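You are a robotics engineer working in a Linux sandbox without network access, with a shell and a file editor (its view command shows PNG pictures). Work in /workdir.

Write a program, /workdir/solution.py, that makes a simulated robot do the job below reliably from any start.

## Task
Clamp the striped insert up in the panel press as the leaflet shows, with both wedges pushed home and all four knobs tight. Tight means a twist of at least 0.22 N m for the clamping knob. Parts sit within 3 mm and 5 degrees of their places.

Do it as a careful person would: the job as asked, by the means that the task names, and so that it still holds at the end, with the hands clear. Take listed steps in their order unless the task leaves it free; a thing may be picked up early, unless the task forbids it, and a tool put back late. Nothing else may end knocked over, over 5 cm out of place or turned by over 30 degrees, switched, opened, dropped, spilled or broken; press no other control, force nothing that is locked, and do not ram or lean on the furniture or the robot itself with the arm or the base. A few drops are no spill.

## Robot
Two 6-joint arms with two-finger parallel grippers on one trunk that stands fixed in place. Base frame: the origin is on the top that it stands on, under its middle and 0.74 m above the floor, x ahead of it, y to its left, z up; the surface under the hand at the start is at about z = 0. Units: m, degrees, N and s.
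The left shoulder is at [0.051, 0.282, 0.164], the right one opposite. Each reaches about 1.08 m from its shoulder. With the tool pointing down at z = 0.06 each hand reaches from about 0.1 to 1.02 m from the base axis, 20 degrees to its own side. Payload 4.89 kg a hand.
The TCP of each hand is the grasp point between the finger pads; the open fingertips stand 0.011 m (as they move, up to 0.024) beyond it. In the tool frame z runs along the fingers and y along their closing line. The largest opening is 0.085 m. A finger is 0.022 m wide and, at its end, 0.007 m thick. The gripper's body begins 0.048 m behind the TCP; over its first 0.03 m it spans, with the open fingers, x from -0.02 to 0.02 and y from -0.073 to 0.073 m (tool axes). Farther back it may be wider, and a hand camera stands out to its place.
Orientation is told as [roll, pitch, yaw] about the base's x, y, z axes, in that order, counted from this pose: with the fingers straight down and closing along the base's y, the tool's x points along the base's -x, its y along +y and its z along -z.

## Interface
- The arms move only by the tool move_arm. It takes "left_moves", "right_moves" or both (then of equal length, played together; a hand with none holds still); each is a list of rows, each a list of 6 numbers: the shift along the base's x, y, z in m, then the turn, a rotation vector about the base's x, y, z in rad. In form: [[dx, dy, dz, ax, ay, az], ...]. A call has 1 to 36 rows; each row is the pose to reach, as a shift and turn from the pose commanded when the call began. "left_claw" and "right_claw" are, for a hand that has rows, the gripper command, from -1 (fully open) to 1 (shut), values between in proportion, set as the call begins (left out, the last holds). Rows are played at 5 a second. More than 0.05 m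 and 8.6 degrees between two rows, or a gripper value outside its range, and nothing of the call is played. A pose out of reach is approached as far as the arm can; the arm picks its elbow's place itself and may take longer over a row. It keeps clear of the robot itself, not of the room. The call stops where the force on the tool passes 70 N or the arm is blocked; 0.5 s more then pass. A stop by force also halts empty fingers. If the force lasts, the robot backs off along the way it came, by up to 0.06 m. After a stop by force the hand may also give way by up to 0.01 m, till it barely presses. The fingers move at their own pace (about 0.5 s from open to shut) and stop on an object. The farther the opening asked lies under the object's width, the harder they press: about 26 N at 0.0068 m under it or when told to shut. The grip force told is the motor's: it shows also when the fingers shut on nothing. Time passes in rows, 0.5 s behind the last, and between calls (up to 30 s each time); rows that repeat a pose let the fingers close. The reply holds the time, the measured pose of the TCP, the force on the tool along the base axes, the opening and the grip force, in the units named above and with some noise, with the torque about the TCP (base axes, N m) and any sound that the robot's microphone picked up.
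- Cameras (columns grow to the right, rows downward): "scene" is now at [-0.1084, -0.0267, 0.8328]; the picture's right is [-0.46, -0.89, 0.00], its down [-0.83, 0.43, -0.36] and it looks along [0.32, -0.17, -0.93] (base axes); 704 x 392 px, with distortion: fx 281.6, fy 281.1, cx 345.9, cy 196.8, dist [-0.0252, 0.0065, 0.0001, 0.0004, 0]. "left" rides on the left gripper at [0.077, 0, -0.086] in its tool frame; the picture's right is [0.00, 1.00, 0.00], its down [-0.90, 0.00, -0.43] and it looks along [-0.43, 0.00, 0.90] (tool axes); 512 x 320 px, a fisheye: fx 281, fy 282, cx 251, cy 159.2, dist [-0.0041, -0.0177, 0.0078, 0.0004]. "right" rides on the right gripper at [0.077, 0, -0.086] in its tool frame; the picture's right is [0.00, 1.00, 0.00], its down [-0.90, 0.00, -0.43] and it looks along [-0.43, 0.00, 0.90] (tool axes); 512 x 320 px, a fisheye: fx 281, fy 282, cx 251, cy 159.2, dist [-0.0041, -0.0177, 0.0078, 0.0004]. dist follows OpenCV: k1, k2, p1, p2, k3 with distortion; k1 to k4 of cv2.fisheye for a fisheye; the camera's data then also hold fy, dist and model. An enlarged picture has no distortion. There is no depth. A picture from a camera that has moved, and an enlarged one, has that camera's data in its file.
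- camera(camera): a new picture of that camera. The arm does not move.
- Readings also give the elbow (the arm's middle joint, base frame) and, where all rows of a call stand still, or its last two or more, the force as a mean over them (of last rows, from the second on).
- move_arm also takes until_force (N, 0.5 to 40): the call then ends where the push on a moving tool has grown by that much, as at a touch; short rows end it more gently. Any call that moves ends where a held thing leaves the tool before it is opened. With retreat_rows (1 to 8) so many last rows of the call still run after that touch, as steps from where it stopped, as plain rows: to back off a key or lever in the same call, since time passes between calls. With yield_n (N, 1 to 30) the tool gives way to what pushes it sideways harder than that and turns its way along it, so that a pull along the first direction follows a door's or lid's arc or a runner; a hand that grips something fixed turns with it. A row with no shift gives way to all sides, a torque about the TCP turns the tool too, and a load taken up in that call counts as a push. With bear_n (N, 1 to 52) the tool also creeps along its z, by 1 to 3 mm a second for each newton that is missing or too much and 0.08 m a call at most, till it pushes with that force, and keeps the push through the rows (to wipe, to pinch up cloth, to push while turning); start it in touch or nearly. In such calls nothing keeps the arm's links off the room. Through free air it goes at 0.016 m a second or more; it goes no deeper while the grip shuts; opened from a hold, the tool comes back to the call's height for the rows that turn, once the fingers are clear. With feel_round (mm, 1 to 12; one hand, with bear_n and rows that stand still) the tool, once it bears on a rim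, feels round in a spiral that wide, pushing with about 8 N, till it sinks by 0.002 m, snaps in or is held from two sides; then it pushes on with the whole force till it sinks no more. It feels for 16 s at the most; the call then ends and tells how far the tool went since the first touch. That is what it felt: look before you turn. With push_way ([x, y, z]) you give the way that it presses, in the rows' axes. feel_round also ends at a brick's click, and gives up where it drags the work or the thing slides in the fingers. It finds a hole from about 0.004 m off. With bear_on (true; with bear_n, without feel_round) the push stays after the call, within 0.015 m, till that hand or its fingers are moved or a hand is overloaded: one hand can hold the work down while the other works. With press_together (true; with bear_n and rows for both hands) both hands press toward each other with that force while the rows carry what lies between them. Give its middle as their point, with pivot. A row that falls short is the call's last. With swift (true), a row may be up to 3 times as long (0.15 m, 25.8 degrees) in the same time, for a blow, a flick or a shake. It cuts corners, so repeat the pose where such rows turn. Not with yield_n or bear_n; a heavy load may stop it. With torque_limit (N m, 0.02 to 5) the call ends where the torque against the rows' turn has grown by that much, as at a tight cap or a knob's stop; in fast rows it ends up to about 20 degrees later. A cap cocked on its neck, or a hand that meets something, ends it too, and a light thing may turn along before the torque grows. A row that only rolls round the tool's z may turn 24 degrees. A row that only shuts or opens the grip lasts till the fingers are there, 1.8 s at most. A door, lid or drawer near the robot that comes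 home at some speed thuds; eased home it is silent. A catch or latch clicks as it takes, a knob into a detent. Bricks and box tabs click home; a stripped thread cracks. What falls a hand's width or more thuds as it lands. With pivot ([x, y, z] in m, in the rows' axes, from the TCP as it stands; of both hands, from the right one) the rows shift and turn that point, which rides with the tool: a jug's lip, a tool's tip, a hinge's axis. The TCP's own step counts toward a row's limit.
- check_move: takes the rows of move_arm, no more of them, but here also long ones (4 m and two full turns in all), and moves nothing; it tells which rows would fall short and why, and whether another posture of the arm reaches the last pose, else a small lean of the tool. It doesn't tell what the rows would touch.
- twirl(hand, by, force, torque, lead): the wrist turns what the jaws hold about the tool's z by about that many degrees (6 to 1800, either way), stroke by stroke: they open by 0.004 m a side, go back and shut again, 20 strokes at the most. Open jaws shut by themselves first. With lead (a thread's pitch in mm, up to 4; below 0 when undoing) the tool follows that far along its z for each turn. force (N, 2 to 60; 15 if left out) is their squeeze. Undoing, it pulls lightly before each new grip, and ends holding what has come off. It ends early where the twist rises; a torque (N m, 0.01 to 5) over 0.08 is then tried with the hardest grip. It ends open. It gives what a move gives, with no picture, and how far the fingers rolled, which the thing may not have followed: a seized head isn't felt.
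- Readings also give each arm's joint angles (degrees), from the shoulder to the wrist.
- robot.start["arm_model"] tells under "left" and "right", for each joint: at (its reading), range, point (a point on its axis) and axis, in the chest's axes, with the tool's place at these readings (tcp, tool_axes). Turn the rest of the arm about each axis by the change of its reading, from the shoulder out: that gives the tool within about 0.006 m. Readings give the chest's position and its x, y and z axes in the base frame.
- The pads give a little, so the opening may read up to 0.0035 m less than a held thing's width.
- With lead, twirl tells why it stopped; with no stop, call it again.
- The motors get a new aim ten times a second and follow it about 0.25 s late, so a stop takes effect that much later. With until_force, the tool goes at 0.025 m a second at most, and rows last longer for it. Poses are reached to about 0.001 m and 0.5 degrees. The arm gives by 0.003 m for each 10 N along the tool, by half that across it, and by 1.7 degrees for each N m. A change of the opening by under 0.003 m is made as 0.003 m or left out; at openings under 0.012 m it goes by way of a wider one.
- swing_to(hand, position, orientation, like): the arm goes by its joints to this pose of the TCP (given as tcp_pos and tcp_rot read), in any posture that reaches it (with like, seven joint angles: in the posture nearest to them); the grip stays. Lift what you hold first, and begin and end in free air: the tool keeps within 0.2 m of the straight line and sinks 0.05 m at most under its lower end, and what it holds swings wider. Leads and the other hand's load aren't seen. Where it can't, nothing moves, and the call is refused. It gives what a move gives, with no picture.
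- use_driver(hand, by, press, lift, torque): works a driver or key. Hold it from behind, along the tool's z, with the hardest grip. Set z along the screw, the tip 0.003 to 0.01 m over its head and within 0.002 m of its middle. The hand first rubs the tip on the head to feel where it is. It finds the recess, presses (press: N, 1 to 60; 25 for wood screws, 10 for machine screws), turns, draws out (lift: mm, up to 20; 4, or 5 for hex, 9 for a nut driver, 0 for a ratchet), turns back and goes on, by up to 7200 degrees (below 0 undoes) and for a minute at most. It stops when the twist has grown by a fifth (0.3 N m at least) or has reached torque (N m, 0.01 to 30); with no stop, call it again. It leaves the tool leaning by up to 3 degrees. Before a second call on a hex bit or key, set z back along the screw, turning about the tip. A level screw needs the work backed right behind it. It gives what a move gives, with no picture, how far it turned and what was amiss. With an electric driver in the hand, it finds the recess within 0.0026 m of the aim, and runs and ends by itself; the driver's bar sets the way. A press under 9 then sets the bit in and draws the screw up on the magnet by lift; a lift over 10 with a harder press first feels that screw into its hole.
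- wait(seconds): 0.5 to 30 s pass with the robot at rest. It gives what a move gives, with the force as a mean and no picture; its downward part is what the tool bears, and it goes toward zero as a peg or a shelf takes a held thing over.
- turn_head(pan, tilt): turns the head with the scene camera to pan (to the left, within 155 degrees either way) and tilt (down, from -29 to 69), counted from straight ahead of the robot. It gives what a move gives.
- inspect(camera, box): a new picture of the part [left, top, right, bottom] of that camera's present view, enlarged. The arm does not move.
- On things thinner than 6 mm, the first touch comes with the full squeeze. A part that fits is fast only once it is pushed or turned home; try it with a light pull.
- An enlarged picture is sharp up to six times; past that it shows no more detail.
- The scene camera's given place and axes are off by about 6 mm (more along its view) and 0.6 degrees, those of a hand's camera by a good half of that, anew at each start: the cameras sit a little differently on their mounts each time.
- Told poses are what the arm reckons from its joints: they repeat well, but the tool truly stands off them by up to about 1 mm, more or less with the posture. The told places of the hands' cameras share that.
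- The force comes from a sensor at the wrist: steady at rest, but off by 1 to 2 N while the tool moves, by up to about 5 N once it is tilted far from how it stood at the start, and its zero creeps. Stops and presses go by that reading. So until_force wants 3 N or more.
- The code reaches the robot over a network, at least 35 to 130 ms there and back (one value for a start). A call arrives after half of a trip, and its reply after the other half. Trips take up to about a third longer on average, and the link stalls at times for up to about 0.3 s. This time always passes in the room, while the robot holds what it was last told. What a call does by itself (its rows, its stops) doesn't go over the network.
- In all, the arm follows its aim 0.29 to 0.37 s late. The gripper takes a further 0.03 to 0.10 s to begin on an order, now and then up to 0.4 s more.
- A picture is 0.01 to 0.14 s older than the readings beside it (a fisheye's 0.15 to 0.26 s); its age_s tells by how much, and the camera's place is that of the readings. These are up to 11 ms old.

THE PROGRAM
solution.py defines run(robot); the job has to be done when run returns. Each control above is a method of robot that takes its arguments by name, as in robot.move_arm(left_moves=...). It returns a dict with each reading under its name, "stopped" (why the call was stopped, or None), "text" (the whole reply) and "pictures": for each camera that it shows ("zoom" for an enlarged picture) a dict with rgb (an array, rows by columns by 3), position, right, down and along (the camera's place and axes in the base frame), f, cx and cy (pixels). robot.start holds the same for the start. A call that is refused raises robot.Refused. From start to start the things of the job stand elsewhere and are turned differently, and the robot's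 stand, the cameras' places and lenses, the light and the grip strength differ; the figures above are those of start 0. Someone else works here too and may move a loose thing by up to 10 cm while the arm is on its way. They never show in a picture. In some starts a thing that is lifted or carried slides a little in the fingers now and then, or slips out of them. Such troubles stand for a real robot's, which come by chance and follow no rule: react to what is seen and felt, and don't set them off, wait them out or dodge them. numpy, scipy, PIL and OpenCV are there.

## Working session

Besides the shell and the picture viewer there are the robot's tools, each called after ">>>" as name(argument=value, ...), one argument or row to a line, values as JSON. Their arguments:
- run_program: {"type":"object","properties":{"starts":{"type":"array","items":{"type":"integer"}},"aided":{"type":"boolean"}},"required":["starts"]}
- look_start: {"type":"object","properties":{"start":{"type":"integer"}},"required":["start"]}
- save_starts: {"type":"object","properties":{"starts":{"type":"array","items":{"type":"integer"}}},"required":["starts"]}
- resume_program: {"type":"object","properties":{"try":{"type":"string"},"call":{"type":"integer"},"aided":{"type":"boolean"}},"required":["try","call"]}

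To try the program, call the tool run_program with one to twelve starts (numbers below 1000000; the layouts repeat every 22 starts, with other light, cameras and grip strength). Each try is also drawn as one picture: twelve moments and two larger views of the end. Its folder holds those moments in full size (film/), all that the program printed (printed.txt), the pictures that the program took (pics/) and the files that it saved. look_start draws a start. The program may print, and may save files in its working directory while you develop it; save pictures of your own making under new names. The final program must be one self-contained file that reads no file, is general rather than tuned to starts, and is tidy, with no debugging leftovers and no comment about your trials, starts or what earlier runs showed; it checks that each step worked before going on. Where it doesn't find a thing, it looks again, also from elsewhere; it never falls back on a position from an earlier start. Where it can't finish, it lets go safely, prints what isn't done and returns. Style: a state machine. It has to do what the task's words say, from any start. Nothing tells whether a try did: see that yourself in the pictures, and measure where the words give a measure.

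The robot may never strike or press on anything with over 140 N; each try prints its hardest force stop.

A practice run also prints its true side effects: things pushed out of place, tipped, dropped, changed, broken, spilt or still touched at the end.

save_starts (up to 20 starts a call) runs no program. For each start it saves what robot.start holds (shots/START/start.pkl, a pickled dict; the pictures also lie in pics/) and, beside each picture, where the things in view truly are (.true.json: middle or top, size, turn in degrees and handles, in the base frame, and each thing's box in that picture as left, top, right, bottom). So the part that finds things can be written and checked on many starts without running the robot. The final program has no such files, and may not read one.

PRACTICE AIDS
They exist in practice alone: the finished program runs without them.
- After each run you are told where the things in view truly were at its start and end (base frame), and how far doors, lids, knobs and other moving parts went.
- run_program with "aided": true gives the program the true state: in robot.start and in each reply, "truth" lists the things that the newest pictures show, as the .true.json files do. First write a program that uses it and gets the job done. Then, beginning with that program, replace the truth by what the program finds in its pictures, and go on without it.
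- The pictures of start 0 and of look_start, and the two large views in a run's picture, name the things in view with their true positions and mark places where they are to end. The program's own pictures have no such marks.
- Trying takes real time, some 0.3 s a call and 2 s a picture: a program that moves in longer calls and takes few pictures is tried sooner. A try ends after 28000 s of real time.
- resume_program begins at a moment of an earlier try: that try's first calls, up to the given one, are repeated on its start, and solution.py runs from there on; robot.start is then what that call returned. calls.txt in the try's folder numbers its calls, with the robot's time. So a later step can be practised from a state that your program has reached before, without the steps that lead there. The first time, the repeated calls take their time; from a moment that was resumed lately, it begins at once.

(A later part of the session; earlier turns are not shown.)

```bash
cd /workdir && cat src/3_vision.py
```

```text
# ---------------------------------------------------------------- pictures

class View:
    """An enlarged picture. mount (shift in m, turn in degrees) corrects the camera's told place."""

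    def __init__(self, picture, mount=np.zeros(6), cover=()):
        self.rgb = np.asarray(picture["rgb"], np.float32)
        self.told_eye = np.array(picture["position"], float)
        self.told_axes = np.array([picture[name] for name in ("right", "down", "along")], float)
        self.focus = picture["f"]
        self.middle = np.array([picture["cx"], picture["cy"]], float)
        self.size = np.array(self.rgb.shape[1::-1])
        self.mount = np.array(mount, float)
        self.cover = list(cover)
        self.logs = np.log(cv2.GaussianBlur(self.rgb, (0, 0), 0.7) + 20)

    @property
    def eye(self):
        return self.told_eye + self.mount[:3] @ self.told_axes

    def within(self, frame, z=0.0, cover=()):
        """The same view told in a level frame at this height, with more things that cover."""
        view = copy.copy(self)
        view.told_eye = to_local(frame, self.told_eye) - [0, 0, z]
        view.told_axes = self.told_axes @ turn_z(frame[2])
        view.cover = [prism.placed(inverse(frame), -z) for prism in (*self.cover, *cover)]
        return view

    def project(self, points, mount=None):
        mount = self.mount if mount is None else mount
        local = (points - self.told_eye) @ self.told_axes.T - mount[:3]
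        local = local @ Rotation.from_rotvec(mount[3:], degrees=True).as_matrix().T
        return self.middle + self.focus * local[..., :2] / np.maximum(local[..., 2:], 1e-3)

    def shows(self, points, cover=(), border=4):
        pixels = self.project(points)
        seen = ((pixels > border) & (pixels < self.size - 1 - border)).all(-1)
        for prism in (*self.cover, *cover):
            seen[seen] = ~prism.hides(self.eye, points[seen])
        return seen

    def sample(self, image, pixels):
        pixels = np.clip(pixels, -9, 2000).astype(np.float32)
        return cv2.remap(image, pixels[..., 0], pixels[..., 1], cv2.INTER_LINEAR,
                         borderMode=cv2.BORDER_REPLICATE)


def posed(state, points):
    turn = Rotation.from_euler("ZYX", state[3:6], degrees=True).as_matrix()
    return points @ turn.T + state[:3]


class EdgeProbe:
    """Colour steps across a model's edges in one view, and how they move with the unknowns."""

    def __init__(self, view, edges, state, spread, cover, least_reach):
        points = posed(state, edges.points)
        normals = posed(state, edges.points + edges.normals) - points
        facing = ((view.eye - points) * normals).sum(1) / np.linalg.norm(view.eye - points, axis=1)
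        keep = view.shows(points, cover) & (~edges.lower | (facing > 0.035))
        model, normals = edges.points[keep], normals[keep]
        self.count, self.crease = len(model), (edges.upper & (facing > 0.035))[keep]
        self.end = np.rint(0.55 * edges.normals[keep, 0])
        if not self.count:
            return
        pixels = view.project(points[keep], state[6:])
        tangent = view.project(points[keep] + 1e-4 * np.cross([0, 0, 1], normals), state[6:]) - pixels
        tangent /= np.linalg.norm(tangent, axis=1)[:, None]
        across = tangent[:, ::-1] * [-1, 1]
        self.rates = np.zeros((self.count, 12))
        for k in np.flatnonzero(spread):
            moved = state + 1e-5 * np.eye(12)[k]
            self.rates[:, k] = ((view.project(posed(moved, model), moved[6:]) - pixels) * across).sum(1) / 1e-5
        reach = min(90.0, least_reach + 1.5 * np.linalg.norm(self.rates * spread, axis=1).max())
        self.half = math.ceil(2 * reach)
        offsets = np.arange(-self.half, self.half + 1) / 2
        line = pixels[:, None] + offsets[:, None] * across[:, None]
        profile = sum(view.sample(view.logs, line + t * tangent[:, None]) for t in (-1.5, 0, 1.5)) / 3
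        self.steps = np.linalg.norm(ndimage.gaussian_filter1d(profile, 1.6, axis=1, order=1), axis=2) * 2
        self.fitting = 1.0
        if edges.plain:
            within = view.project(points[keep] - 0.003 * normals, state[6:])
            colour = np.median(view.sample(view.logs, within[None])[0], axis=0)
            off = view.sample(view.logs, line - 2.5 * across[:, None]) - colour
            light = off.mean(2)
            self.fitting = 1 / (1 + ((off - light[..., None]) ** 2).sum(2) / 0.09 ** 2 + (light / 0.8) ** 2)

    def merit(self, changes, blur):
        """How well each of these changes of the unknowns lays the edges on steps."""
        steps = ndimage.gaussian_filter1d(np.minimum(self.steps, 0.08) * self.fitting, max(2 * blur, 0.5), axis=1)
        index = np.clip(np.rint(2 * changes @ self.rates.T).astype(int) + self.half, 0, 2 * self.half)
        return steps[np.arange(self.count), index].sum(1)

    def nearest(self):
        """Offset to the step that goes with each point, and whether there is one."""
        steps = self.steps * np.sqrt(self.fitting)
        offsets = np.arange(1 - self.half, self.half) / 2
        peaks = (steps[:, 1:-1] >= steps[:, :-2]) & (steps[:, 1:-1] > steps[:, 2:])
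        best = (peaks * steps[:, 1:-1] / (1 + (offsets / 1.5) ** 2)).argmax(1)
        a, b, c = (steps[np.arange(self.count), best + k] for k in range(3))
        found = (b > 0.018) & (b >= a) & (b > c)
        return offsets[best] + 0.25 * (a - c) / np.minimum(a - 2 * b + c, -1e-6) * found, found


@dataclass
class Fit:
    """support is the share of the count edge points in sight that were met; ends is that of the worse end."""
    state: np.ndarray
    mount: np.ndarray
    support: float
    ends: float
    count: int

    @property
    def frame(self):
        return self.state[[0, 1, 3]]

    def holds(self, support=0.6, count=30):
        return self.support >= support and self.count >= count


def fit_edges(views, edges, state, spread, cover=(), mount_spread=np.zeros(6), search=True):
    """Lay a model's edges on the pictures: a random search within the spread, then least squares."""
    spread = np.r_[spread, mount_spread].astype(float)
    first = np.r_[state, views[0].mount].astype(float)
    state, free = first.copy(), spread > 0
    chance = np.random.default_rng(0)

    def probes(share, least_reach):
        made = (EdgeProbe(view, edges, state, spread * share, cover, least_reach) for view in views)
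        return [probe for probe in made if probe.count]

    for share in (1.0, 0.6, 0.35, 0.2, 0.1) if search else ():
        changes = chance.normal(size=(2500, 12)) * spread * share
        changes[0] = 0
        found = probes(share, 4)
        if found:
            blur = np.median(np.linalg.norm(found[0].rates * spread * share, axis=1)) / 4
            state = state + changes[sum(probe.merit(changes, blur) for probe in found).argmax()]
    support, ends, count = 0.0, 0.0, 0
    for scale in (2.0, 1.5, 1.0, 0.7, 0.7):
        found = probes(1e-3, 2.5 + scale)
        if not found:
            break
        rates = np.vstack([probe.rates for probe in found])[:, free] * spread[free]
        offsets, valid = (np.concatenate(x) for x in zip(*(probe.nearest() for probe in found)))
        change, strayed = np.zeros(free.sum()), (state - first)[free] / spread[free]
        for _ in range(4):
            weights = 0.5 * valid / (1 + ((offsets - rates @ change) / scale) ** 2) ** 2
            change = np.linalg.solve((rates.T * weights) @ rates + np.eye(len(change)),
                                     rates.T @ (weights * offsets) - strayed)
        state[free] += change * spread[free]
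        met = valid & (abs(offsets - rates @ change) < 1.3)
        counted = met | ~np.concatenate([probe.crease for probe in found])
        end = np.concatenate([probe.end for probe in found]) * counted
        count = int(counted.sum())
        support = met.sum() / max(count, 1)
        ends = min((met[end == way].mean() for way in (1, -1) if (end == way).sum() > 2), default=0.5)
    return Fit(state[:6], state[6:], support, ends, count)


class Plan:
    """The bench from above, put together from views, on a grid that runs along the base's x and y."""

    def __init__(self, views, low, high, cell, z=0.013, cover=()):
        self.low, self.cell = np.array(low, float), cell
        axes = [np.arange(a, b, cell) for a, b in zip(low, high)]
        self.xy = np.stack(np.meshgrid(*axes, indexing="ij"), -1)
        points = np.insert(self.xy, 2, z, axis=2)
        shape = self.xy.shape[:2]
        self.rgb, self.bench = np.ones((*shape, 3), np.float32), np.ones((*shape, 3), np.float32)
        best = np.zeros(shape)
        for view in views:
            pixels = view.project(points)
            seen = view.shows(points.reshape(-1, 3), cover, border=2).reshape(shape)
            if seen.sum() < 200:
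                continue
            rgb = view.sample(cv2.GaussianBlur(view.rgb, (0, 0), 0.7), pixels) + 4
            depth = np.minimum(pixels, view.size - pixels).min(-1) * seen
            take = depth > best
            self.rgb[take], self.bench[take], best[take] = rgb[take], self.bench_colour(rgb[seen]), depth[take]
        self.known = best > 0

    @staticmethod
    def bench_colour(colours):
        """The commonest grey that is neither white nor black."""
        grey = colours[(colours.max(1) < 1.3 * colours.min(1)) & (colours[:, 1] > 45) & (colours[:, 1] < 235)]
        if len(grey) < 50:
            return np.median(colours, axis=0)
        shade = np.percentile(grey[:, 1], 25)
        return np.median(grey[abs(np.log(grey[:, 1] / shade)) < 0.25], axis=0)

    @staticmethod
    def tints(rgb):
        logs = np.log(rgb)
        return np.stack([logs[..., 0] - logs[..., 1], logs[..., 1] - logs[..., 2], logs[..., 1]], -1)

    @property
    def tint(self):
        return self.tints(self.rgb) - self.tints(self.bench)

    @property
    def white(self):
        tint = self.tint
        return ((tint[..., 2] > 0.25) & (abs(tint[..., :2]).max(-1) < 0.17) & self.known).astype(np.float32)

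    def match(self, values, layers, yaws):
        """The best score and level frame of a pattern that is painted in layers (outline, value)."""
        half = math.ceil(np.linalg.norm(layers[0][0], axis=1).max() / self.cell)
        best = (-np.inf, None)
        for yaw in yaws:
            pattern = np.zeros((2 * half + 1, 2 * half + 1), np.float32)
            for outline, value in layers:
                corners = to_world((0, 0, yaw), outline)[:, ::-1] / self.cell + half
                cv2.fillPoly(pattern, [np.rint(corners * 16).astype(np.int32)], value, shift=4)
            pattern[pattern != 0] -= pattern[pattern != 0].mean()
            score = cv2.filter2D(values, -1, 2 * pattern / abs(pattern).sum(), borderType=cv2.BORDER_CONSTANT)
            cell = np.unravel_index(score.argmax(), score.shape)
            if score[cell] > best[0]:
                best = (score[cell], np.array([*self.xy[cell], yaw]))
        return best

    def likeness(self, tint):
        """From -0.5 to 0.5: how much each cell has this tint, in any light; 0 where unseen."""
        red_green, green_blue, green = tint
        seen, miss = self.tints(self.rgb), np.inf
        slack = np.array([0.04 + 0.17 * abs(red_green), 0.035 + 0.15 * abs(green_blue) + 0.04 * abs(red_green), 0.17])
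        for light in (-0.3, -0.1, 0.12):
            gain = np.exp(np.array([green + red_green, green, green - green_blue]) + light)
            expected = self.tints(np.minimum(self.bench * gain.astype(np.float32), 259))
            miss = np.minimum(miss, (((seen - expected) / slack) ** 2).sum(-1))
        return ((1 / (1 + (miss / 5) ** 2) - 0.5) * self.known).astype(np.float32)

    def inside(self, outline, margin=0.0):
        mask = np.zeros(self.known.shape, np.uint8)
        corners = np.rint((outline - self.low)[:, ::-1] / self.cell).astype(np.int32)
        cv2.fillPoly(mask, [corners], 1)
        if margin:
            cv2.polylines(mask, [corners], True, 1, 2 * round(margin / self.cell) + 1)
        return mask > 0

    def peaks(self, score, least, apart, count):
        """The cells of the highest scores, some way apart."""
        score, found = score.copy(), []
        while len(found) < count and score.max() > least:
            cell = np.unravel_index(score.argmax(), score.shape)
            found.append(cell)
            score[np.linalg.norm(self.xy - self.xy[cell], axis=-1) < apart] = -np.inf
        return found

    def rectangles(self, values, length, width, yaws):
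        """For each cell: how well a rectangle there stands out from its four sides, and its yaw."""
        rows, columns = values.shape
        side = int(np.hypot(rows, columns)) | 1
        long, wide, band = (max(1, round(v / self.cell)) | 1 for v in (length, width, 0.005))
        gap = round(0.002 / self.cell)
        best, best_yaw = np.full(values.shape, -1, np.float32), np.zeros(values.shape)
        for yaw in yaws:
            turn = cv2.getRotationMatrix2D(((columns - 1) / 2, (rows - 1) / 2), -yaw, 1)
            turn[:, 2] += (side - columns) / 2, (side - rows) / 2
            image = cv2.warpAffine(values, turn, (side, side))
            flank, end = cv2.blur(image, (band, long)), cv2.blur(image, (wide, band))
            out, ahead = (wide + band) // 2 + gap, (long + band) // 2 + gap
            flanks = [np.roll(flank, s * out, axis=1) for s in (1, -1)]
            ends = [np.roll(end, s * ahead, axis=0) for s in (1, -1)]
            inner = cv2.blur(image, (wide, long))
            score = inner - 0.5 * np.maximum(flanks[0] + flanks[1], ends[0] + ends[1])
            score = np.where(inner > 0, 0.7 * score + 0.6 * inner, -1)
            score = cv2.warpAffine(score, turn, (columns, rows), flags=cv2.WARP_INVERSE_MAP | cv2.INTER_LINEAR)
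            better = score > best
            best[better], best_yaw[better] = score[better], yaw
        return best, best_yaw

    def band_mean(self, values, inner, outer):
        half = math.ceil(outer / self.cell)
        radius = np.hypot(*np.mgrid[-half:half + 1, -half:half + 1]) * self.cell
        kernel = ((radius >= inner) & (radius <= outer)).astype(np.float32)
        return cv2.filter2D(values.astype(np.float32), -1, kernel / kernel.sum())

    def roundness(self, radius):
        """For each cell: the share of a circle round it on which the colour steps along the radius."""
        logs = cv2.GaussianBlur(np.log(self.rgb + 16), (0, 0), 0.7)
        slopes = [np.gradient(logs, axis=k) for k in (0, 1)]
        valid = ndimage.binary_erosion(self.known, iterations=2)
        total = np.zeros(self.known.shape, np.float32)
        for c, s in ring(1.0, 16):
            radial = np.linalg.norm(c * slopes[0] + s * slopes[1], axis=2)
            sideways = np.linalg.norm(c * slopes[1] - s * slopes[0], axis=2)
            step = (np.clip((radial - sideways) / 0.08, 0, 1) * valid).astype(np.float32)
            shift = np.float32([[1, 0, -s * radius / self.cell], [0, 1, -c * radius / self.cell]])
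            total += cv2.warpAffine(step, shift, total.shape[::-1])
        return total / 16


def sharpest(views, part):
    """The view that shows most of the part."""
    points = posed(part.state, part.kind.edges.points)
    return max(views, key=lambda view: view.shows(points).mean() + 1e-5 * view.focus)


def refine(views, part, cover=(), slack=0.003, lift=0.0):
    """The part as its edges place it; its score is the share of them that are there."""
    kind = part.kind
    turn = {WASHER: 0.0, KNOB: 12.0, WEDGE: 4.0}.get(kind, 1.5)
    fits = []
    for flip in {WEDGE: (0, 180), KNOB: (0, 20, 40)}.get(kind, (0,)):
        state = part.state + [0, 0, 0, flip, 0, 0]
        fits.append(fit_edges(views, kind.edges, state, [slack, slack, lift, turn, 0, 0], cover))
    fit = max(fits, key=lambda f: f.support)
    in_sight = min(1.0, 3.5 * fit.count / len(kind.edges.points))
    return Part(kind, fit.frame, fit.state[2], (0.7 * fit.support + 0.3 * fit.ends) * in_sight)


def guess_parts(views, kind, low, high, cover, z):
    """Rough places at which the bench, seen from above, looks like a part of this kind."""
    if kind.tint is not None:
        plan = Plan(views, low, high, 0.002, z + kind.height - 0.001, cover)
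        width, step = (0.015, 10) if kind is WEDGE else (kind.width, 3)
        score, yaws = plan.rectangles(plan.likeness(kind.tint), kind.length, width, np.arange(0, 180, step))
        return [Part(kind, np.array([*plan.xy[cell], yaws[cell]]), z, score[cell])
                for cell in plan.peaks(score, 0.4, 0.015, kind.count + 5)]
    plan = Plan(views, low, high, 0.001, z + kind.height, cover)
    if kind is WASHER:
        score = 0.6 * plan.roundness(0.012) + 0.4 * plan.roundness(0.00425)
    else:
        plain = (plan.tint[..., 2] < 0.15) & (abs(plan.tint[..., :2]).max(-1) < 0.13) & plan.known
        score = plan.roundness(0.005) * plan.band_mean(plain, 0.008, 0.014) ** 2
    return [Part(kind, np.array([*plan.xy[cell], 0.0]), z, score[cell])
            for cell in plan.peaks(score, 0.55, 0.02, kind.count + 2)]


def find_parts(views, kinds, low, high, cover):
    """The likely parts of these kinds between two corners of the bench, best first."""
    parts = []
    for kind in kinds:
        found = []
        taken = [other.body for other in parts if other.kind is CAUL]
        for guess in guess_parts(views, kind, low, high, [*cover, *taken], RAIL_TOP if kind is WASHER else 0.0):
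            part = refine([sharpest(views, guess)], guess, cover)
            if part.score > (0.35 if kind is KNOB else 0.5) and part.distance(guess.frame) < 0.015:
                part.score = (part.score + guess.score) / 2
                found.append(part)
        for part in sorted(found, key=lambda p: -p.score):
            if not any(overlap(part, other) for other in parts):
                parts.append(part)
    return sorted(parts, key=lambda p: -p.score)


def fit_held(view, load, slack):
    """The part in the hand, from a view told in the hand's level frame; None if it doesn't show there."""
    kind, state = load.kind, load.state
    if kind.tint is None:
        spread = [slack, 0.0007, 0.5 * slack, 8.0 * (kind is KNOB), 0, 0]
    else:
        spread = [0.0008, 0.0007, min(slack, 0.002), 3.0 if kind is WEDGE else 0.7, 2.0, 0]
        along = np.arange(-0.016, -0.125, -0.0002)
        lanes = np.array([-0.009, -0.008, 0.008, 0.009]) if kind is CAUL else np.linspace(-0.002, 0.002, 4)
        lines = np.array([[(x, state[1] + y, load.z + kind.height) for x in along] for y in lanes])
        colours = view.sample(view.logs, view.project(lines)).mean(0)
        ends = np.flatnonzero(np.linalg.norm(colours[8:] - colours[:-8], axis=1) > 0.16)
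        if kind is WEDGE and abs(wrap(state[3])) > 90:
            spread[0] = slack
        elif len(ends):
            state[0] = along[ends[0] + 7] + kind.length / 2
        else:
            return None
    fit = fit_edges([view], kind.edges, state, spread)
    if kind.tint is None and abs(fit.state[2] - load.z) < 0.0015:
        fit = fit_edges([view], kind.edges, [*fit.state[:2], load.z, *fit.state[3:]], [0.001, 0.0003, 0, spread[3], 0, 0])
    return Part(kind, fit.frame, fit.state[2], fit.support, fit.state[4]) if fit.holds(0.5, 20) else None


def overlap(one, other):
    """Whether two findings claim much of the same spot."""
    a, b = (np.float32(1000 * part.body.outline) for part in (one, other))
    return cv2.intersectConvexConvex(a, b)[0] > 0.3 * min(cv2.contourArea(a), cv2.contourArea(b))


def find_press(views):
    """The fit of the press, found as a white plate with the fence and the blocks on it, or None."""
    plan = Plan(views, (-0.05, -0.45), (0.7, 0.45), 0.003, FENCE_TOP - 0.005)
    layers = [(PLATE * 1.15, -1.0), (PLATE, 1.0), *((prism.outline, -3.0) for prism in PRESS_BODY[1:6])]
    x, y, yaw = plan.match(plan.white, layers, range(-180, 180, 3))[1]
    fit = fit_edges(views, PRESS_EDGES, [x, y, 0, yaw, 0, 0], [0.004, 0.004, 0.007, 1.5, 0, 0])
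    return fit if fit.holds(0.55, 200) else None


def find_leaflet(views, press):
    """The level frame in the middle of the leaflet's foot, x to its back, or None."""
    plan = Plan([view.within(press) for view in views], (0.13, -0.55), (0.42, 0.55), 0.003, 0.0)
    half = LEAFLET_WIDTH / 2
    layers = [(box(-0.008, 0.06, -half - 0.06, half + 0.06), -1.0), (box(0.0, 0.06, -half, half), 1.0)]
    score, frame = plan.match(plan.white, layers, range(-30, 31, 2))
    foot = Edges(plain=False).add(box(0.0, 0.1, -half, half), 0.0)
    foot.keep(foot.normals[:, 0] < -0.5)
    frame = compose(press, frame)
    fit = fit_edges([view.within(frame) for view in views], foot, np.zeros(6), [0.003, 0, 0, 1.0, 0, 0])
    return compose(frame, fit.frame) if score > 0.45 else None


def find_back_edge(views, press):
    """How far behind the press the bench's wooden edge runs; a wall may rise from there."""
    plan = Plan([view.within(press) for view in views], (0.26, -0.6), (0.7, 0.6), 0.003, 0.0)
    wooden_share = (plan.tint[..., :2].sum(-1) > 0.3).mean(1)
    return plan.xy[wooden_share.argmax() if wooden_share.max() > 0.3 else -1, 0, 0]
```

```bash
cd /workdir && cat src/4_plan.py src/5_cell.py
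```

```text
# ---------------------------------------------------------------- room to move

CRUISE = 0.115
TALL = 0.1
KNOB_OPENING = 0.043


class Room:
    """What stands in the way, as points on the tops of things. What overhangs counts as solid."""

    def __init__(self, points):
        self.points = points

    def near(self, point, radius):
        return Room(self.points[np.linalg.norm(self.points[:, :2] - point[:2], axis=1) < radius])

    def between(self, low, high=np.inf):
        return Room(self.points[(self.points[:, 2] > low) & (self.points[:, 2] <= high)])

    def offsets(self, pose, boxes, enough):
        """How far beside and how far under each box the points are that may come within this distance."""
        points = self.points[self.points[:, 2] > pose[2] + boxes[:, 4].min() - enough]
        x, y = to_local(level(pose), points[:, :2]).T
        close = ((x > boxes[:, 0].min() - enough) & (x < boxes[:, 1].max() + enough)
                 & (abs(y) < boxes[:, 3].max() + enough))
        x, y, z = x[close], abs(y[close]), points[close, 2]
        x0, x1, y0, y1, underside = boxes.T[..., None]
        beside = np.hypot(np.maximum(x0 - x, x - x1).clip(0), np.maximum(y0 - y, y - y1).clip(0))
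        return beside, pose[2] + underside - z

    def clearance(self, pose, boxes, enough=0.02):
        """The least distance from these boxes of a hand at this pose to anything."""
        beside, under = self.offsets(pose, boxes, enough)
        return float(np.hypot(beside, under.clip(0)).min(initial=enough))

    def floor(self, pose, boxes, margin, over=0.014):
        """The height, that of the pose at least, at which the boxes pass over all that is within the margin."""
        beside, under = self.offsets(pose, boxes, max(margin, over))
        return pose[2] + float((over - under[beside <= margin]).max(initial=0.0))


def part_box(part):
    """A part as a box in the frame in which it is given."""
    x, y = part.body.outline.T
    return np.array([(x.min(), x.max(), 0.0, abs(y).max(), part.z)])


def space_round(part, room, enough):
    """How near the part is to anything that rises over its underside."""
    return room.clearance(pose_at(part.frame, 0.0), part_box(Part(part.kind, np.zeros(3), -1.0)), enough)


@dataclass
class Grip:
    """A way to set the hand on something. load is the part in the hand's level frame, shift a way to drag it."""
    pose: np.ndarray
    opening: float
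    cost: float = 0.0
    part: Part = None
    load: Part = None
    shift: np.ndarray = None


def holds(kind):
    """Places of the hand in a part's frame, each with a cost. They keep a part's end under the camera."""
    if kind.tint is None:
        return [((0.0, 0.0, yaw), 0.0) for yaw in range(0, 360, 60 if kind is KNOB else 15)]
    if kind is WEDGE:
        return [((0.023, 0.0, 0.0), 0.0), ((0.023, 0.0, 180.0), 1.5)]
    least = kind.length / 2 - (0.081 if kind is CAUL else 0.074)
    return [(compose((0, 0, flip), (-least - more, 0, 0)), 40 * more)
            for flip in (0.0, 180.0) for more in (0.0, 0.008, 0.016, 0.024)]


def grips_on(part, room):
    """The grips for which there is room, best first."""
    kind, grips = part.kind, []
    room = room.near(part.frame, kind.length / 2 + 0.13)
    if space_round(part, room.between(TALL), 0.005) < 0.005:
        return grips
    depth = {BAR: 0.007, WEDGE: 0.009, CAUL: 0.014, KNOB: 0.012, WASHER: 0.0045}.get(kind, 0.010)
    if kind is WASHER and part.z < RAIL_TOP / 2:
        depth = 0.0027
    for place, cost in holds(kind):
        frame, span = compose(part.frame, place), kind.span(place[0])
        pose = pose_at(frame, part.z + kind.height - depth + tip_length(span))
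        margin, opening = max((min(0.7 * play, room.clearance(pose, hand_boxes(span + 2 * play))), span + 2 * play)
                              for play in (0.007, 0.0045, 0.003, 0.002))
        overhead = room.between(TALL).clearance(pose, hand_boxes(opening))
        if margin > 0.0013 and overhead > 0.004:
            load = Part(kind, relative(frame, part.frame), part.z - pose[2])
            grips.append(Grip(pose, opening, cost + 1000 * (0.005 - margin) + 50 * (0.02 - overhead), part, load))
    return sorted(grips, key=lambda grip: grip.cost)


def fingertips_on(part):
    """Ways to bear on a part's top: with both fingertips, or with one of the open hand."""
    kind = part.kind
    opening = max(0.0, 0.4 * kind.length - 0.016)
    for turn, aside in itertools.product((90.0, -90.0), (0.0, 0.005, -0.005)):
        yield compose(part.frame, (0.0, aside, turn)), opening, 100 * abs(aside)
    for share, yaw, finger in itertools.product((0.0, 0.35, -0.35), range(0, 360, 15), (0.046, -0.046)):
        spot = to_world(part.frame, (share * kind.length, 0.0))
        yield compose((*spot, yaw), (0.0, finger, 0.0)), FULL_OPENING, 3.0 + 5 * abs(share)


def drags_for(part, room):
    """Ways to draw a hemmed-in part to where it can be taken, best first."""
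    kind, drags = part.kind, []
    room = room.near(part.frame, kind.length / 2 + 0.22)
    beside = room.between(part.z + 0.003, TALL)
    tightest = space_round(part, beside, 0.003)
    for way in ring(1.0, 8) @ turn_z(part.frame[2])[:2, :2].T:
        ends = []
        for length in np.arange(0.004, 0.09, 0.004):
            moved = Part(kind, part.frame + [*(way * length), 0], part.z)
            if space_round(moved, beside, 0.003) < tightest - 1e-4 or len(ends) > 4:
                break
            ends += [(grip.cost + 50 * length, length) for grip in grips_on(moved, room)[:1]]
        for frame, opening, cost in fingertips_on(part) if ends else ():
            pose, shift = pose_at(frame, part.z + kind.height + tip_length(opening)), way * min(ends)[1]
            margin = min(room.clearance(pose + [*(shift * share), 0, 0], hand_boxes(opening), 0.008)
                         for share in (0.0, 0.5, 1.0))
            if margin > 0.002:
                drags.append(Grip(pose, opening, min(ends)[0] + cost + 300 * (0.008 - margin), part, shift=shift))
    return sorted(drags, key=lambda drag: drag.cost)


def sweep(arm, pose, room):
    """The highest and the lowest yaw of the widest roll that the hand can make round a knob here."""
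    room, boxes = room.between(TALL).near(pose, 0.2), hand_boxes(KNOB_OPENING)

    def free(yaw):
        turned = np.array([*pose[:3], yaw])
        return room.clearance(turned, boxes) > 0.002 and arm.clear_of_itself(turned, boxes)

    yaws = arm.heading(pose)[0] + np.arange(160, -161, -2.5)
    widest = max((list(run) for is_free, run in itertools.groupby(yaws, free) if is_free), key=len, default=[])
    if len(widest) < 4:
        raise Trouble("there is no room to turn the knob")
    return widest[0], widest[-1]


def courses(arm, start, goal):
    """Ways across: straight, round the arm's base, and with the turn or a bend in one half."""
    def through(*corners):
        path = [corners[0]]
        for a, b in zip(corners, corners[1:]):
            count = 1 + int(np.linalg.norm(b[:2] - a[:2]) / 0.015 + abs(b[3] - a[3]) / 8)
            path += list(np.linspace(a, b, count + 1)[1:])

    yield through(start, goal)
    yield through(start, *arm.arc(start, goal, 8))
    middle = (start + goal) / 2
    for ahead, yaw in itertools.product((0.0, 0.12), (start[3], goal[3])):
        yield through(start, np.array([middle[0] + ahead, *middle[1:3], yaw]), goal)


def routes(arm, goal, boxes, room, lowest):
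    """Clear paths to a pose that stay as low as what they cross allows, best first."""
    start, goal = arm.aim, arm.unwound(goal)
    low, tall = room.between(-1.0, TALL), room.between(TALL)
    margin = 0.9 * min(tall.clearance(pose, boxes) for pose in (start, goal))
    found = []
    for path in courses(arm, start, goal):
        path[:, 2] = lowest
        floors = np.array([max(low.floor(pose, boxes, 0.018), tall.floor(pose, boxes, margin)) for pose in path])
        floors[[0, -1]] = np.maximum(floors[[0, -1]], [start[2], goal[2]])
        moves = abs(np.diff(path, axis=0))
        along = np.r_[0.0, np.cumsum(np.hypot(moves[:, 0], moves[:, 1]) + 0.0015 * moves[:, 3])]
        path[:, 2] = (floors - (abs(along[:, None] - along) - 0.015).clip(0)).max(1)
        if floors.max() < 0.42 and all(arm.clear_of_itself(pose, boxes) for pose in path):
            found.append((floors.max() + 0.2 * along[-1], [*path, goal]))
    return [path for _, path in sorted(found, key=lambda way: way[0])]


# ---------------------------------------------------------------- the bench and the arms

GAZES = ((0, 62), (0, 52), (-20, 58), (20, 58))


class Cell:
    """The two arms and what is known of the bench."""

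    def __init__(self, robot):
        self.robot = robot
        self.arms = [Arm(robot, hand) for hand in HANDS]
        self.press = None
        self.gaze = GAZES[0]
        self.scene_press = None
        self.feet = [Prism(ring(0.085, 16, arm.base), 0.0, top) for top in (0.05, 0.25) for arm in self.arms]
        self.fixed = np.vstack([prism.roof() for prism in POST + self.feet])
        self.shades = []
        self.loose = []
        self.vacant = []
        self.seated = []
        self.load = None

    # -- what is where

    def on_press(self, pose):
        """A pose that is given in the press's frame, in the base frame."""
        return pose_at(compose(self.press, level(pose)), pose[2])

    def bodies(self, without=None, loose=None):
        """The press, what sits in it and the loose parts."""
        parts = [*(self.loose if loose is None else loose),
                 *(part.placed(self.press) for part in self.seated if part is not without)]
        return [prism.placed(self.press) for prism in PRESS_BODY] + [p.body for p in parts if p is not without]

    def room(self, without=None):
        return Room(np.vstack([self.fixed, *(prism.roof() for prism in self.bodies(without))]))

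    def boxes(self, opening=None):
        boxes = hand_boxes(self.arm.width)
        if opening is not None:
            boxes = np.vstack([boxes[:5], hand_boxes(opening)])
        return boxes if self.load is None else np.vstack([boxes, part_box(self.load)])

    # -- moving about

    def park(self, arm):
        if arm.parked:
            return
        high = np.array([arm.aim[0], arm.aim[1], 0.38, arm.aim[3]])
        ready = arm.raised(np.clip(arm.side * arm.heading(high)[0], -15, 160), 0.38)
        if not arm.follow([high, *arm.arc(high, ready), *arm.arc(ready, arm.raised(160, 0.45))]):
            raise Trouble(f"the {arm.hand} arm was stopped on its way aside")
        arm.parked = True

    def use(self, arm):
        """Make this the working arm, with the other one out of its way."""
        for other in self.arms:
            if other is not arm:
                self.park(other)
        self.arm, was_parked, arm.parked = arm, arm.parked, False
        if was_parked and not arm.follow(arm.arc(arm.aim, arm.raised(-15, 0.38))):
            raise Trouble(f"the {arm.hand} arm was stopped on its way to the bench")
        if arm.press is not None:
            self.press = arm.press

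    def route(self, goal, then=None, opening=None):
        """A path to the goal that the arm can follow, and on to a second pose; None if there is none."""
        arm = self.arm
        beyond = [] if then is None else [arm.unwound(then)]
        if any(abs(arm.roll(pose)) > ROLL_LIMIT for pose in (goal, *beyond)):
            return None
        lowest = CRUISE if self.load is None else 0.034 - self.load.z
        for path in routes(arm, goal, self.boxes(opening), self.room(), lowest)[:3]:
            if not arm.shortfall(path + beyond):
                return path
        return None

    def travel(self, path, opening=None):
        """Follow a path, the slower the nearer it comes to things."""
        if path is None:
            raise Trouble("no clear way leads there")
        room, boxes = self.room(), self.boxes(opening)
        gaps = np.array([room.clearance(pose, boxes, 0.075) for pose in (self.arm.aim, *path)])
        steps = np.clip(0.6 * np.minimum(gaps[1:], gaps[:-1]), 0.012, 0.045 if self.load is None else 0.02)
        if not self.arm.follow(path, step=steps, hold=2, opening=opening):
            raise Trouble(f"the arm was stopped on its way: {self.arm.reply['stopped']}")
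        self.arm.settle()

    def effort(self, arm, pose):
        """What it costs to work at this pose with this arm."""
        reach = arm.heading(pose)[1]
        if not 0.16 < reach < 0.88 or abs(arm.roll(pose)) > ROLL_LIMIT:
            return np.inf
        return 30 * max(0.0, 0.25 - reach, reach - 0.7) + abs(arm.roll(pose)) / 200

    def reach(self, grips, above, extra=lambda arm, grip: 0.0):
        """Bring an empty hand this far over the cheapest grip that an arm can get to; that grip."""
        options = [(grip.cost + self.effort(arm, grip.pose) + extra(arm, grip)
                    + (abs(wrap(grip.pose[3] - arm.aim[3])) / 200 if arm is self.arm else 2.0), arm, grip)
                   for grip in grips for arm in self.arms]
        options = sorted((option for option in options if option[0] < np.inf), key=lambda option: option[0])
        for arm in dict.fromkeys(option[1] for option in options):
            self.use(arm)
            for grip in [option[2] for option in options if option[1] is arm][:10]:
                path = self.route(grip.pose + [0, 0, above, 0], grip.pose, grip.opening)
                if path:
                    self.travel(path, grip.opening)
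                    return grip
        return None

    def shift(self, pose, step=0.012, **options):
        if not self.arm.line(pose, step=step, **options):
            raise Trouble(f"the hand was stopped: {self.arm.reply['stopped']}")

    def height(self, z):
        """The present aim at another height."""
        return pose_at(level(self.arm.aim), z)

    def rise(self, by=0.03, to=CRUISE):
        pose = self.height(max(to, self.arm.aim[2] + by))
        if self.load is not None or not self.arm.line(pose, step=0.012, hold=1):
            self.shift(pose, hold=1)
        self.arm.settle()

    def lower(self, z, force=6.0, step=0.004):
        """Go down to this height or to a touch; how far above it the hand ends."""
        self.arm.line(self.height(z), step=step, until_force=force)
        return self.arm.position[2] - z

    def grip(self, opening):
        """Set the opening and wait for the fingers."""
        self.arm.send([self.arm.aim], opening)

    def holding(self, kind):
        """Whether the fingers stand as wide as a part of this kind."""
        narrowest, widest = (0.011, 0.021) if kind is WEDGE else (kind.width, kind.width)
        return narrowest - 0.0035 < self.arm.width < widest + 0.002 and self.arm.read("grasp_force") > 5

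    # -- looking

    def overview(self):
        for arm in self.arms:
            self.park(arm)
        self.robot.turn_head(pan=self.gaze[0], tilt=self.gaze[1])
        boxes = [[u - 125, v - 69, u + 125, v + 69] for u in (235, 465) for v in (160, 285)]
        return [View(self.robot.inspect(camera="scene", box=b)["pictures"]["zoom"]) for b in boxes]

    def calibrate(self, arm):
        """Find the press with this hand's camera from several sides, and with it the camera's true mount."""
        self.use(arm)
        corners = to_world(self.press, np.insert(PLATE, 2, FENCE_TOP, axis=1))
        views = []
        for x, y, z, yaw in ((0.0, 0.06, 0.24, 0), (0.0, -0.09, 0.18, 0), (0.0, -0.02, 0.16, -90),
                             (-0.03, 0.0, 0.16, -170), (0.03, 0.03, 0.14, 80)):
            path = self.route(self.on_press((x, arm.side * y, z, arm.side * yaw)), opening=FULL_OPENING)
            if path:
                self.travel(path, FULL_OPENING)
                views.append(arm.look(corners))
        if len(views) < 3:
            raise Trouble("the press can't be looked at from enough sides")
        state = [*self.press[:2], 0.0, self.press[2], 0.0, 0.0]
        rough = fit_edges(views[:1], PRESS_EDGES, state, [0.012, 0.012, 0.004, 1.0, 0, 0])
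        fit = fit_edges(views, PRESS_EDGES, rough.state * [1, 1, 0, 1, 0, 0], [0.004, 0.004, 0, 0.6, 0, 0],
                        mount_spread=[0.003] * 3 + [0.4] * 3)
        if not fit.holds(0.7, 500):
            raise Trouble("the hand's camera doesn't make out the press")
        arm.mount, arm.press = fit.mount, fit.frame
        self.press = arm.press

    def map_fixtures(self, views, seen_press):
        """Note the leaflet and the wall."""
        leaflet, back = find_leaflet(views, seen_press), find_back_edge(views, seen_press)
        wall = compose(self.press, (back + 0.005, 0.0, 0.0))
        self.fixed = np.vstack([prism.roof() for prism in POST + self.feet + [p.placed(wall) for p in WALL]])
        self.shades = [Prism(box(0.0, 1.0, -1.0, 1.0), 0.0, 0.001).placed(wall), *POST[:2], *self.feet[:2]]
        if leaflet is not None:
            leaflet = compose(self.press, relative(seen_press, leaflet))
            self.fixed = np.vstack([self.fixed, to_world(leaflet, LEAFLET_POINTS)])
            self.shades.append(LEAFLET_SHADE.placed(leaflet))

    def note(self, found, wanted):
        """Keep the likeliest of these findings as the loose parts; the neighbours' things lie farther off."""
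        def likelihood(part):
            return part.score - 0.2 * (abs(to_local(self.press, part.frame[:2])[1]) > 0.44)
        self.loose = []
        for part in sorted(found, key=likelihood, reverse=True):
            missing = wanted.count(part.kind) > sum(other.kind is part.kind for other in self.loose)
            if missing and not any(overlap(part, other) and other.kind is part.kind for other in self.loose):
                self.loose.append(part)

    def map_parts(self, views, seen, wanted):
        """Find the loose parts in the overview, after laying its press on the one that the hands saw."""
        offset = compose(seen.frame, inverse(self.press))
        views = [view.within(offset, seen.state[2]) for view in views]
        kinds = [kind for kind in KINDS if kind in wanted]
        found = find_parts(views, kinds, (-0.12, -0.62), (0.75, 0.62), self.bodies(loose=[]) + self.shades)
        for part in found:
            part.score -= 0.3 * any(part.kind is gone.kind and part.distance(gone.frame) < 0.01 for gone in self.vacant)
        self.note(found, wanted)

    def map_rail(self):
        """The washers lie on a rail: its ridge runs along the line that most of them are on."""
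        spots = np.array([part.frame[:2] for part in self.loose if part.kind is WASHER])
        lines = [np.array([*a, math.degrees(math.atan2(*(b - a)[::-1]))])
                 for a, b in itertools.combinations(spots, 2)]
        if lines:
            line = min(lines, key=lambda f: np.minimum(abs(to_local(f, spots)[:, 1]), 0.01).sum())
            along = to_local(line, spots)[:, 0]
            ridge = Prism(box(along.min() - 0.04, along.max() + 0.04, -0.004, 0.004), 0.0, RAIL_TOP)
            self.fixed = np.vstack([self.fixed, ridge.placed(line).roof()])

    def locate(self, part):
        """Look for the part under the hand, and note it and its neighbours where they are. None if it's gone."""
        reach = part.kind.length / 2 + 0.035
        view = self.arm.look(np.insert(ring(reach, 12, part.frame[:2]), 2, part.z + 0.01, axis=1))
        self.loose.remove(part)
        cover = [prism.placed(self.press) for prism in PRESS_BODY] + self.shades
        found = find_parts([view], [part.kind], part.frame[:2] - reach - 0.02, part.frame[:2] + reach + 0.02, cover)
        found = [p for p in found if p.score > 0.65 and p.distance(part.frame) < 0.03]
        if not found:
            self.vacant.append(part)
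            return None
        part = min(found, key=lambda p: p.distance(part.frame))
        for index, other in enumerate(self.loose):
            if space_round(part, Room(other.body.roof()), 0.035) < 0.035:
                seen = refine([view], other, [*cover, part.body], 0.004)
                if seen.score > 0.6:
                    self.loose[index] = seen
        self.loose.append(part)
        return part

    def measure_load(self, slack):
        """Look where the part is in the hand; the view."""
        arm, load = self.arm, self.load
        frame, z = level(arm.pose), arm.position[2]
        near, reach = load.body.outline[:, 0].min(), load.kind.width / 2 + 0.015 + slack
        window = box(max(near - 0.02 - slack, -0.11), 0.02, -reach, reach)
        view = arm.look(to_world(frame, np.insert(window, 2, z + load.z + load.kind.height, axis=1)))
        held = fit_held(view.within(frame, z), load, slack) if self.holding(load.kind) else None
        if held is None:
            raise Trouble(f"the {load.kind.name} doesn't show in the hand as it should")
        self.load = held
        return view

    def press_in(self, view):
        """The press's frame as a view from the hand shows it."""
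        cover = [part.placed(self.press).body for part in self.seated]
        if self.load is not None:
            cover.append(self.load.placed(level(self.arm.pose), self.arm.position[2]).body)
        fit = fit_edges([view.within(self.press, 0.0, cover)], PRESS_EDGES, np.zeros(6),
                        [0.0006, 0.0006, 0, 0.1, 0, 0], search=False)
        return compose(self.press, fit.frame) if fit.holds(0.55, 12) else self.press

    def inspect_seat(self, part, slack=0.002):
        """The fit, in the press's frame, of a part that should sit there; None if it doesn't show."""
        kind = part.kind
        corners = posed(part.placed(self.press).state, kind.edges.points)
        view = self.arm.look(np.vstack([corners + [dx, dy, 0] for dx, dy in ring(0.02, 4)]))
        view = view.within(self.press_in(view))
        view.cover += PRESS_BODY[1:] + [other.body for other in self.seated if other.body.top > part.body.top + 0.001]
        spread = {WASHER: [0.0005, 0.0005, 0.004, 0, 0, 0], KNOB: [0.0005, 0.0005, 0.004, 20.0, 0, 0]}.get(
            kind, [slack, slack, 0.0005, 0.7, 1.0, 0])
        fit = fit_edges([view], kind.edges, part.state, spread)
        return fit if fit.holds(0.55, 20) else None

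    def hover(self, point, z):
        """Bring the camera of an open hand over this spot, or near it; whether that could be done."""
        room, boxes = self.room(), hand_boxes(FULL_OPENING)
        grips = [Grip(pose_at(compose((*(point[:2] + aside), yaw), (0.03, 0.0, 0.0)), z), FULL_OPENING,
                      40 * np.linalg.norm(aside))
                 for aside in (np.zeros(2), *ring(0.04, 8), *ring(0.08, 8)) for yaw in range(0, 360, 45)]
        return self.reach([grip for grip in grips if room.clearance(grip.pose, boxes) > 0.012], 0.0) is not None

    def scan(self, kind, point, wanted):
        """Look down on this spot from higher up, and note the parts of this kind there."""
        if not self.hover(point, 0.24):
            return
        reach = 0.13 + kind.length / 2
        view = self.arm.look(np.insert(ring(reach, 12, point[:2]), 2, 0.0, axis=1))
        cover = self.bodies(loose=[]) + self.shades
        found = [part for part in find_parts([view], [kind], point[:2] - reach, point[:2] + reach, cover)
                 if part.score > 0.65]
        self.note(found + [part for part in self.loose
                           if not any(overlap(part, new) and part.kind is kind for new in found)], wanted)
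```

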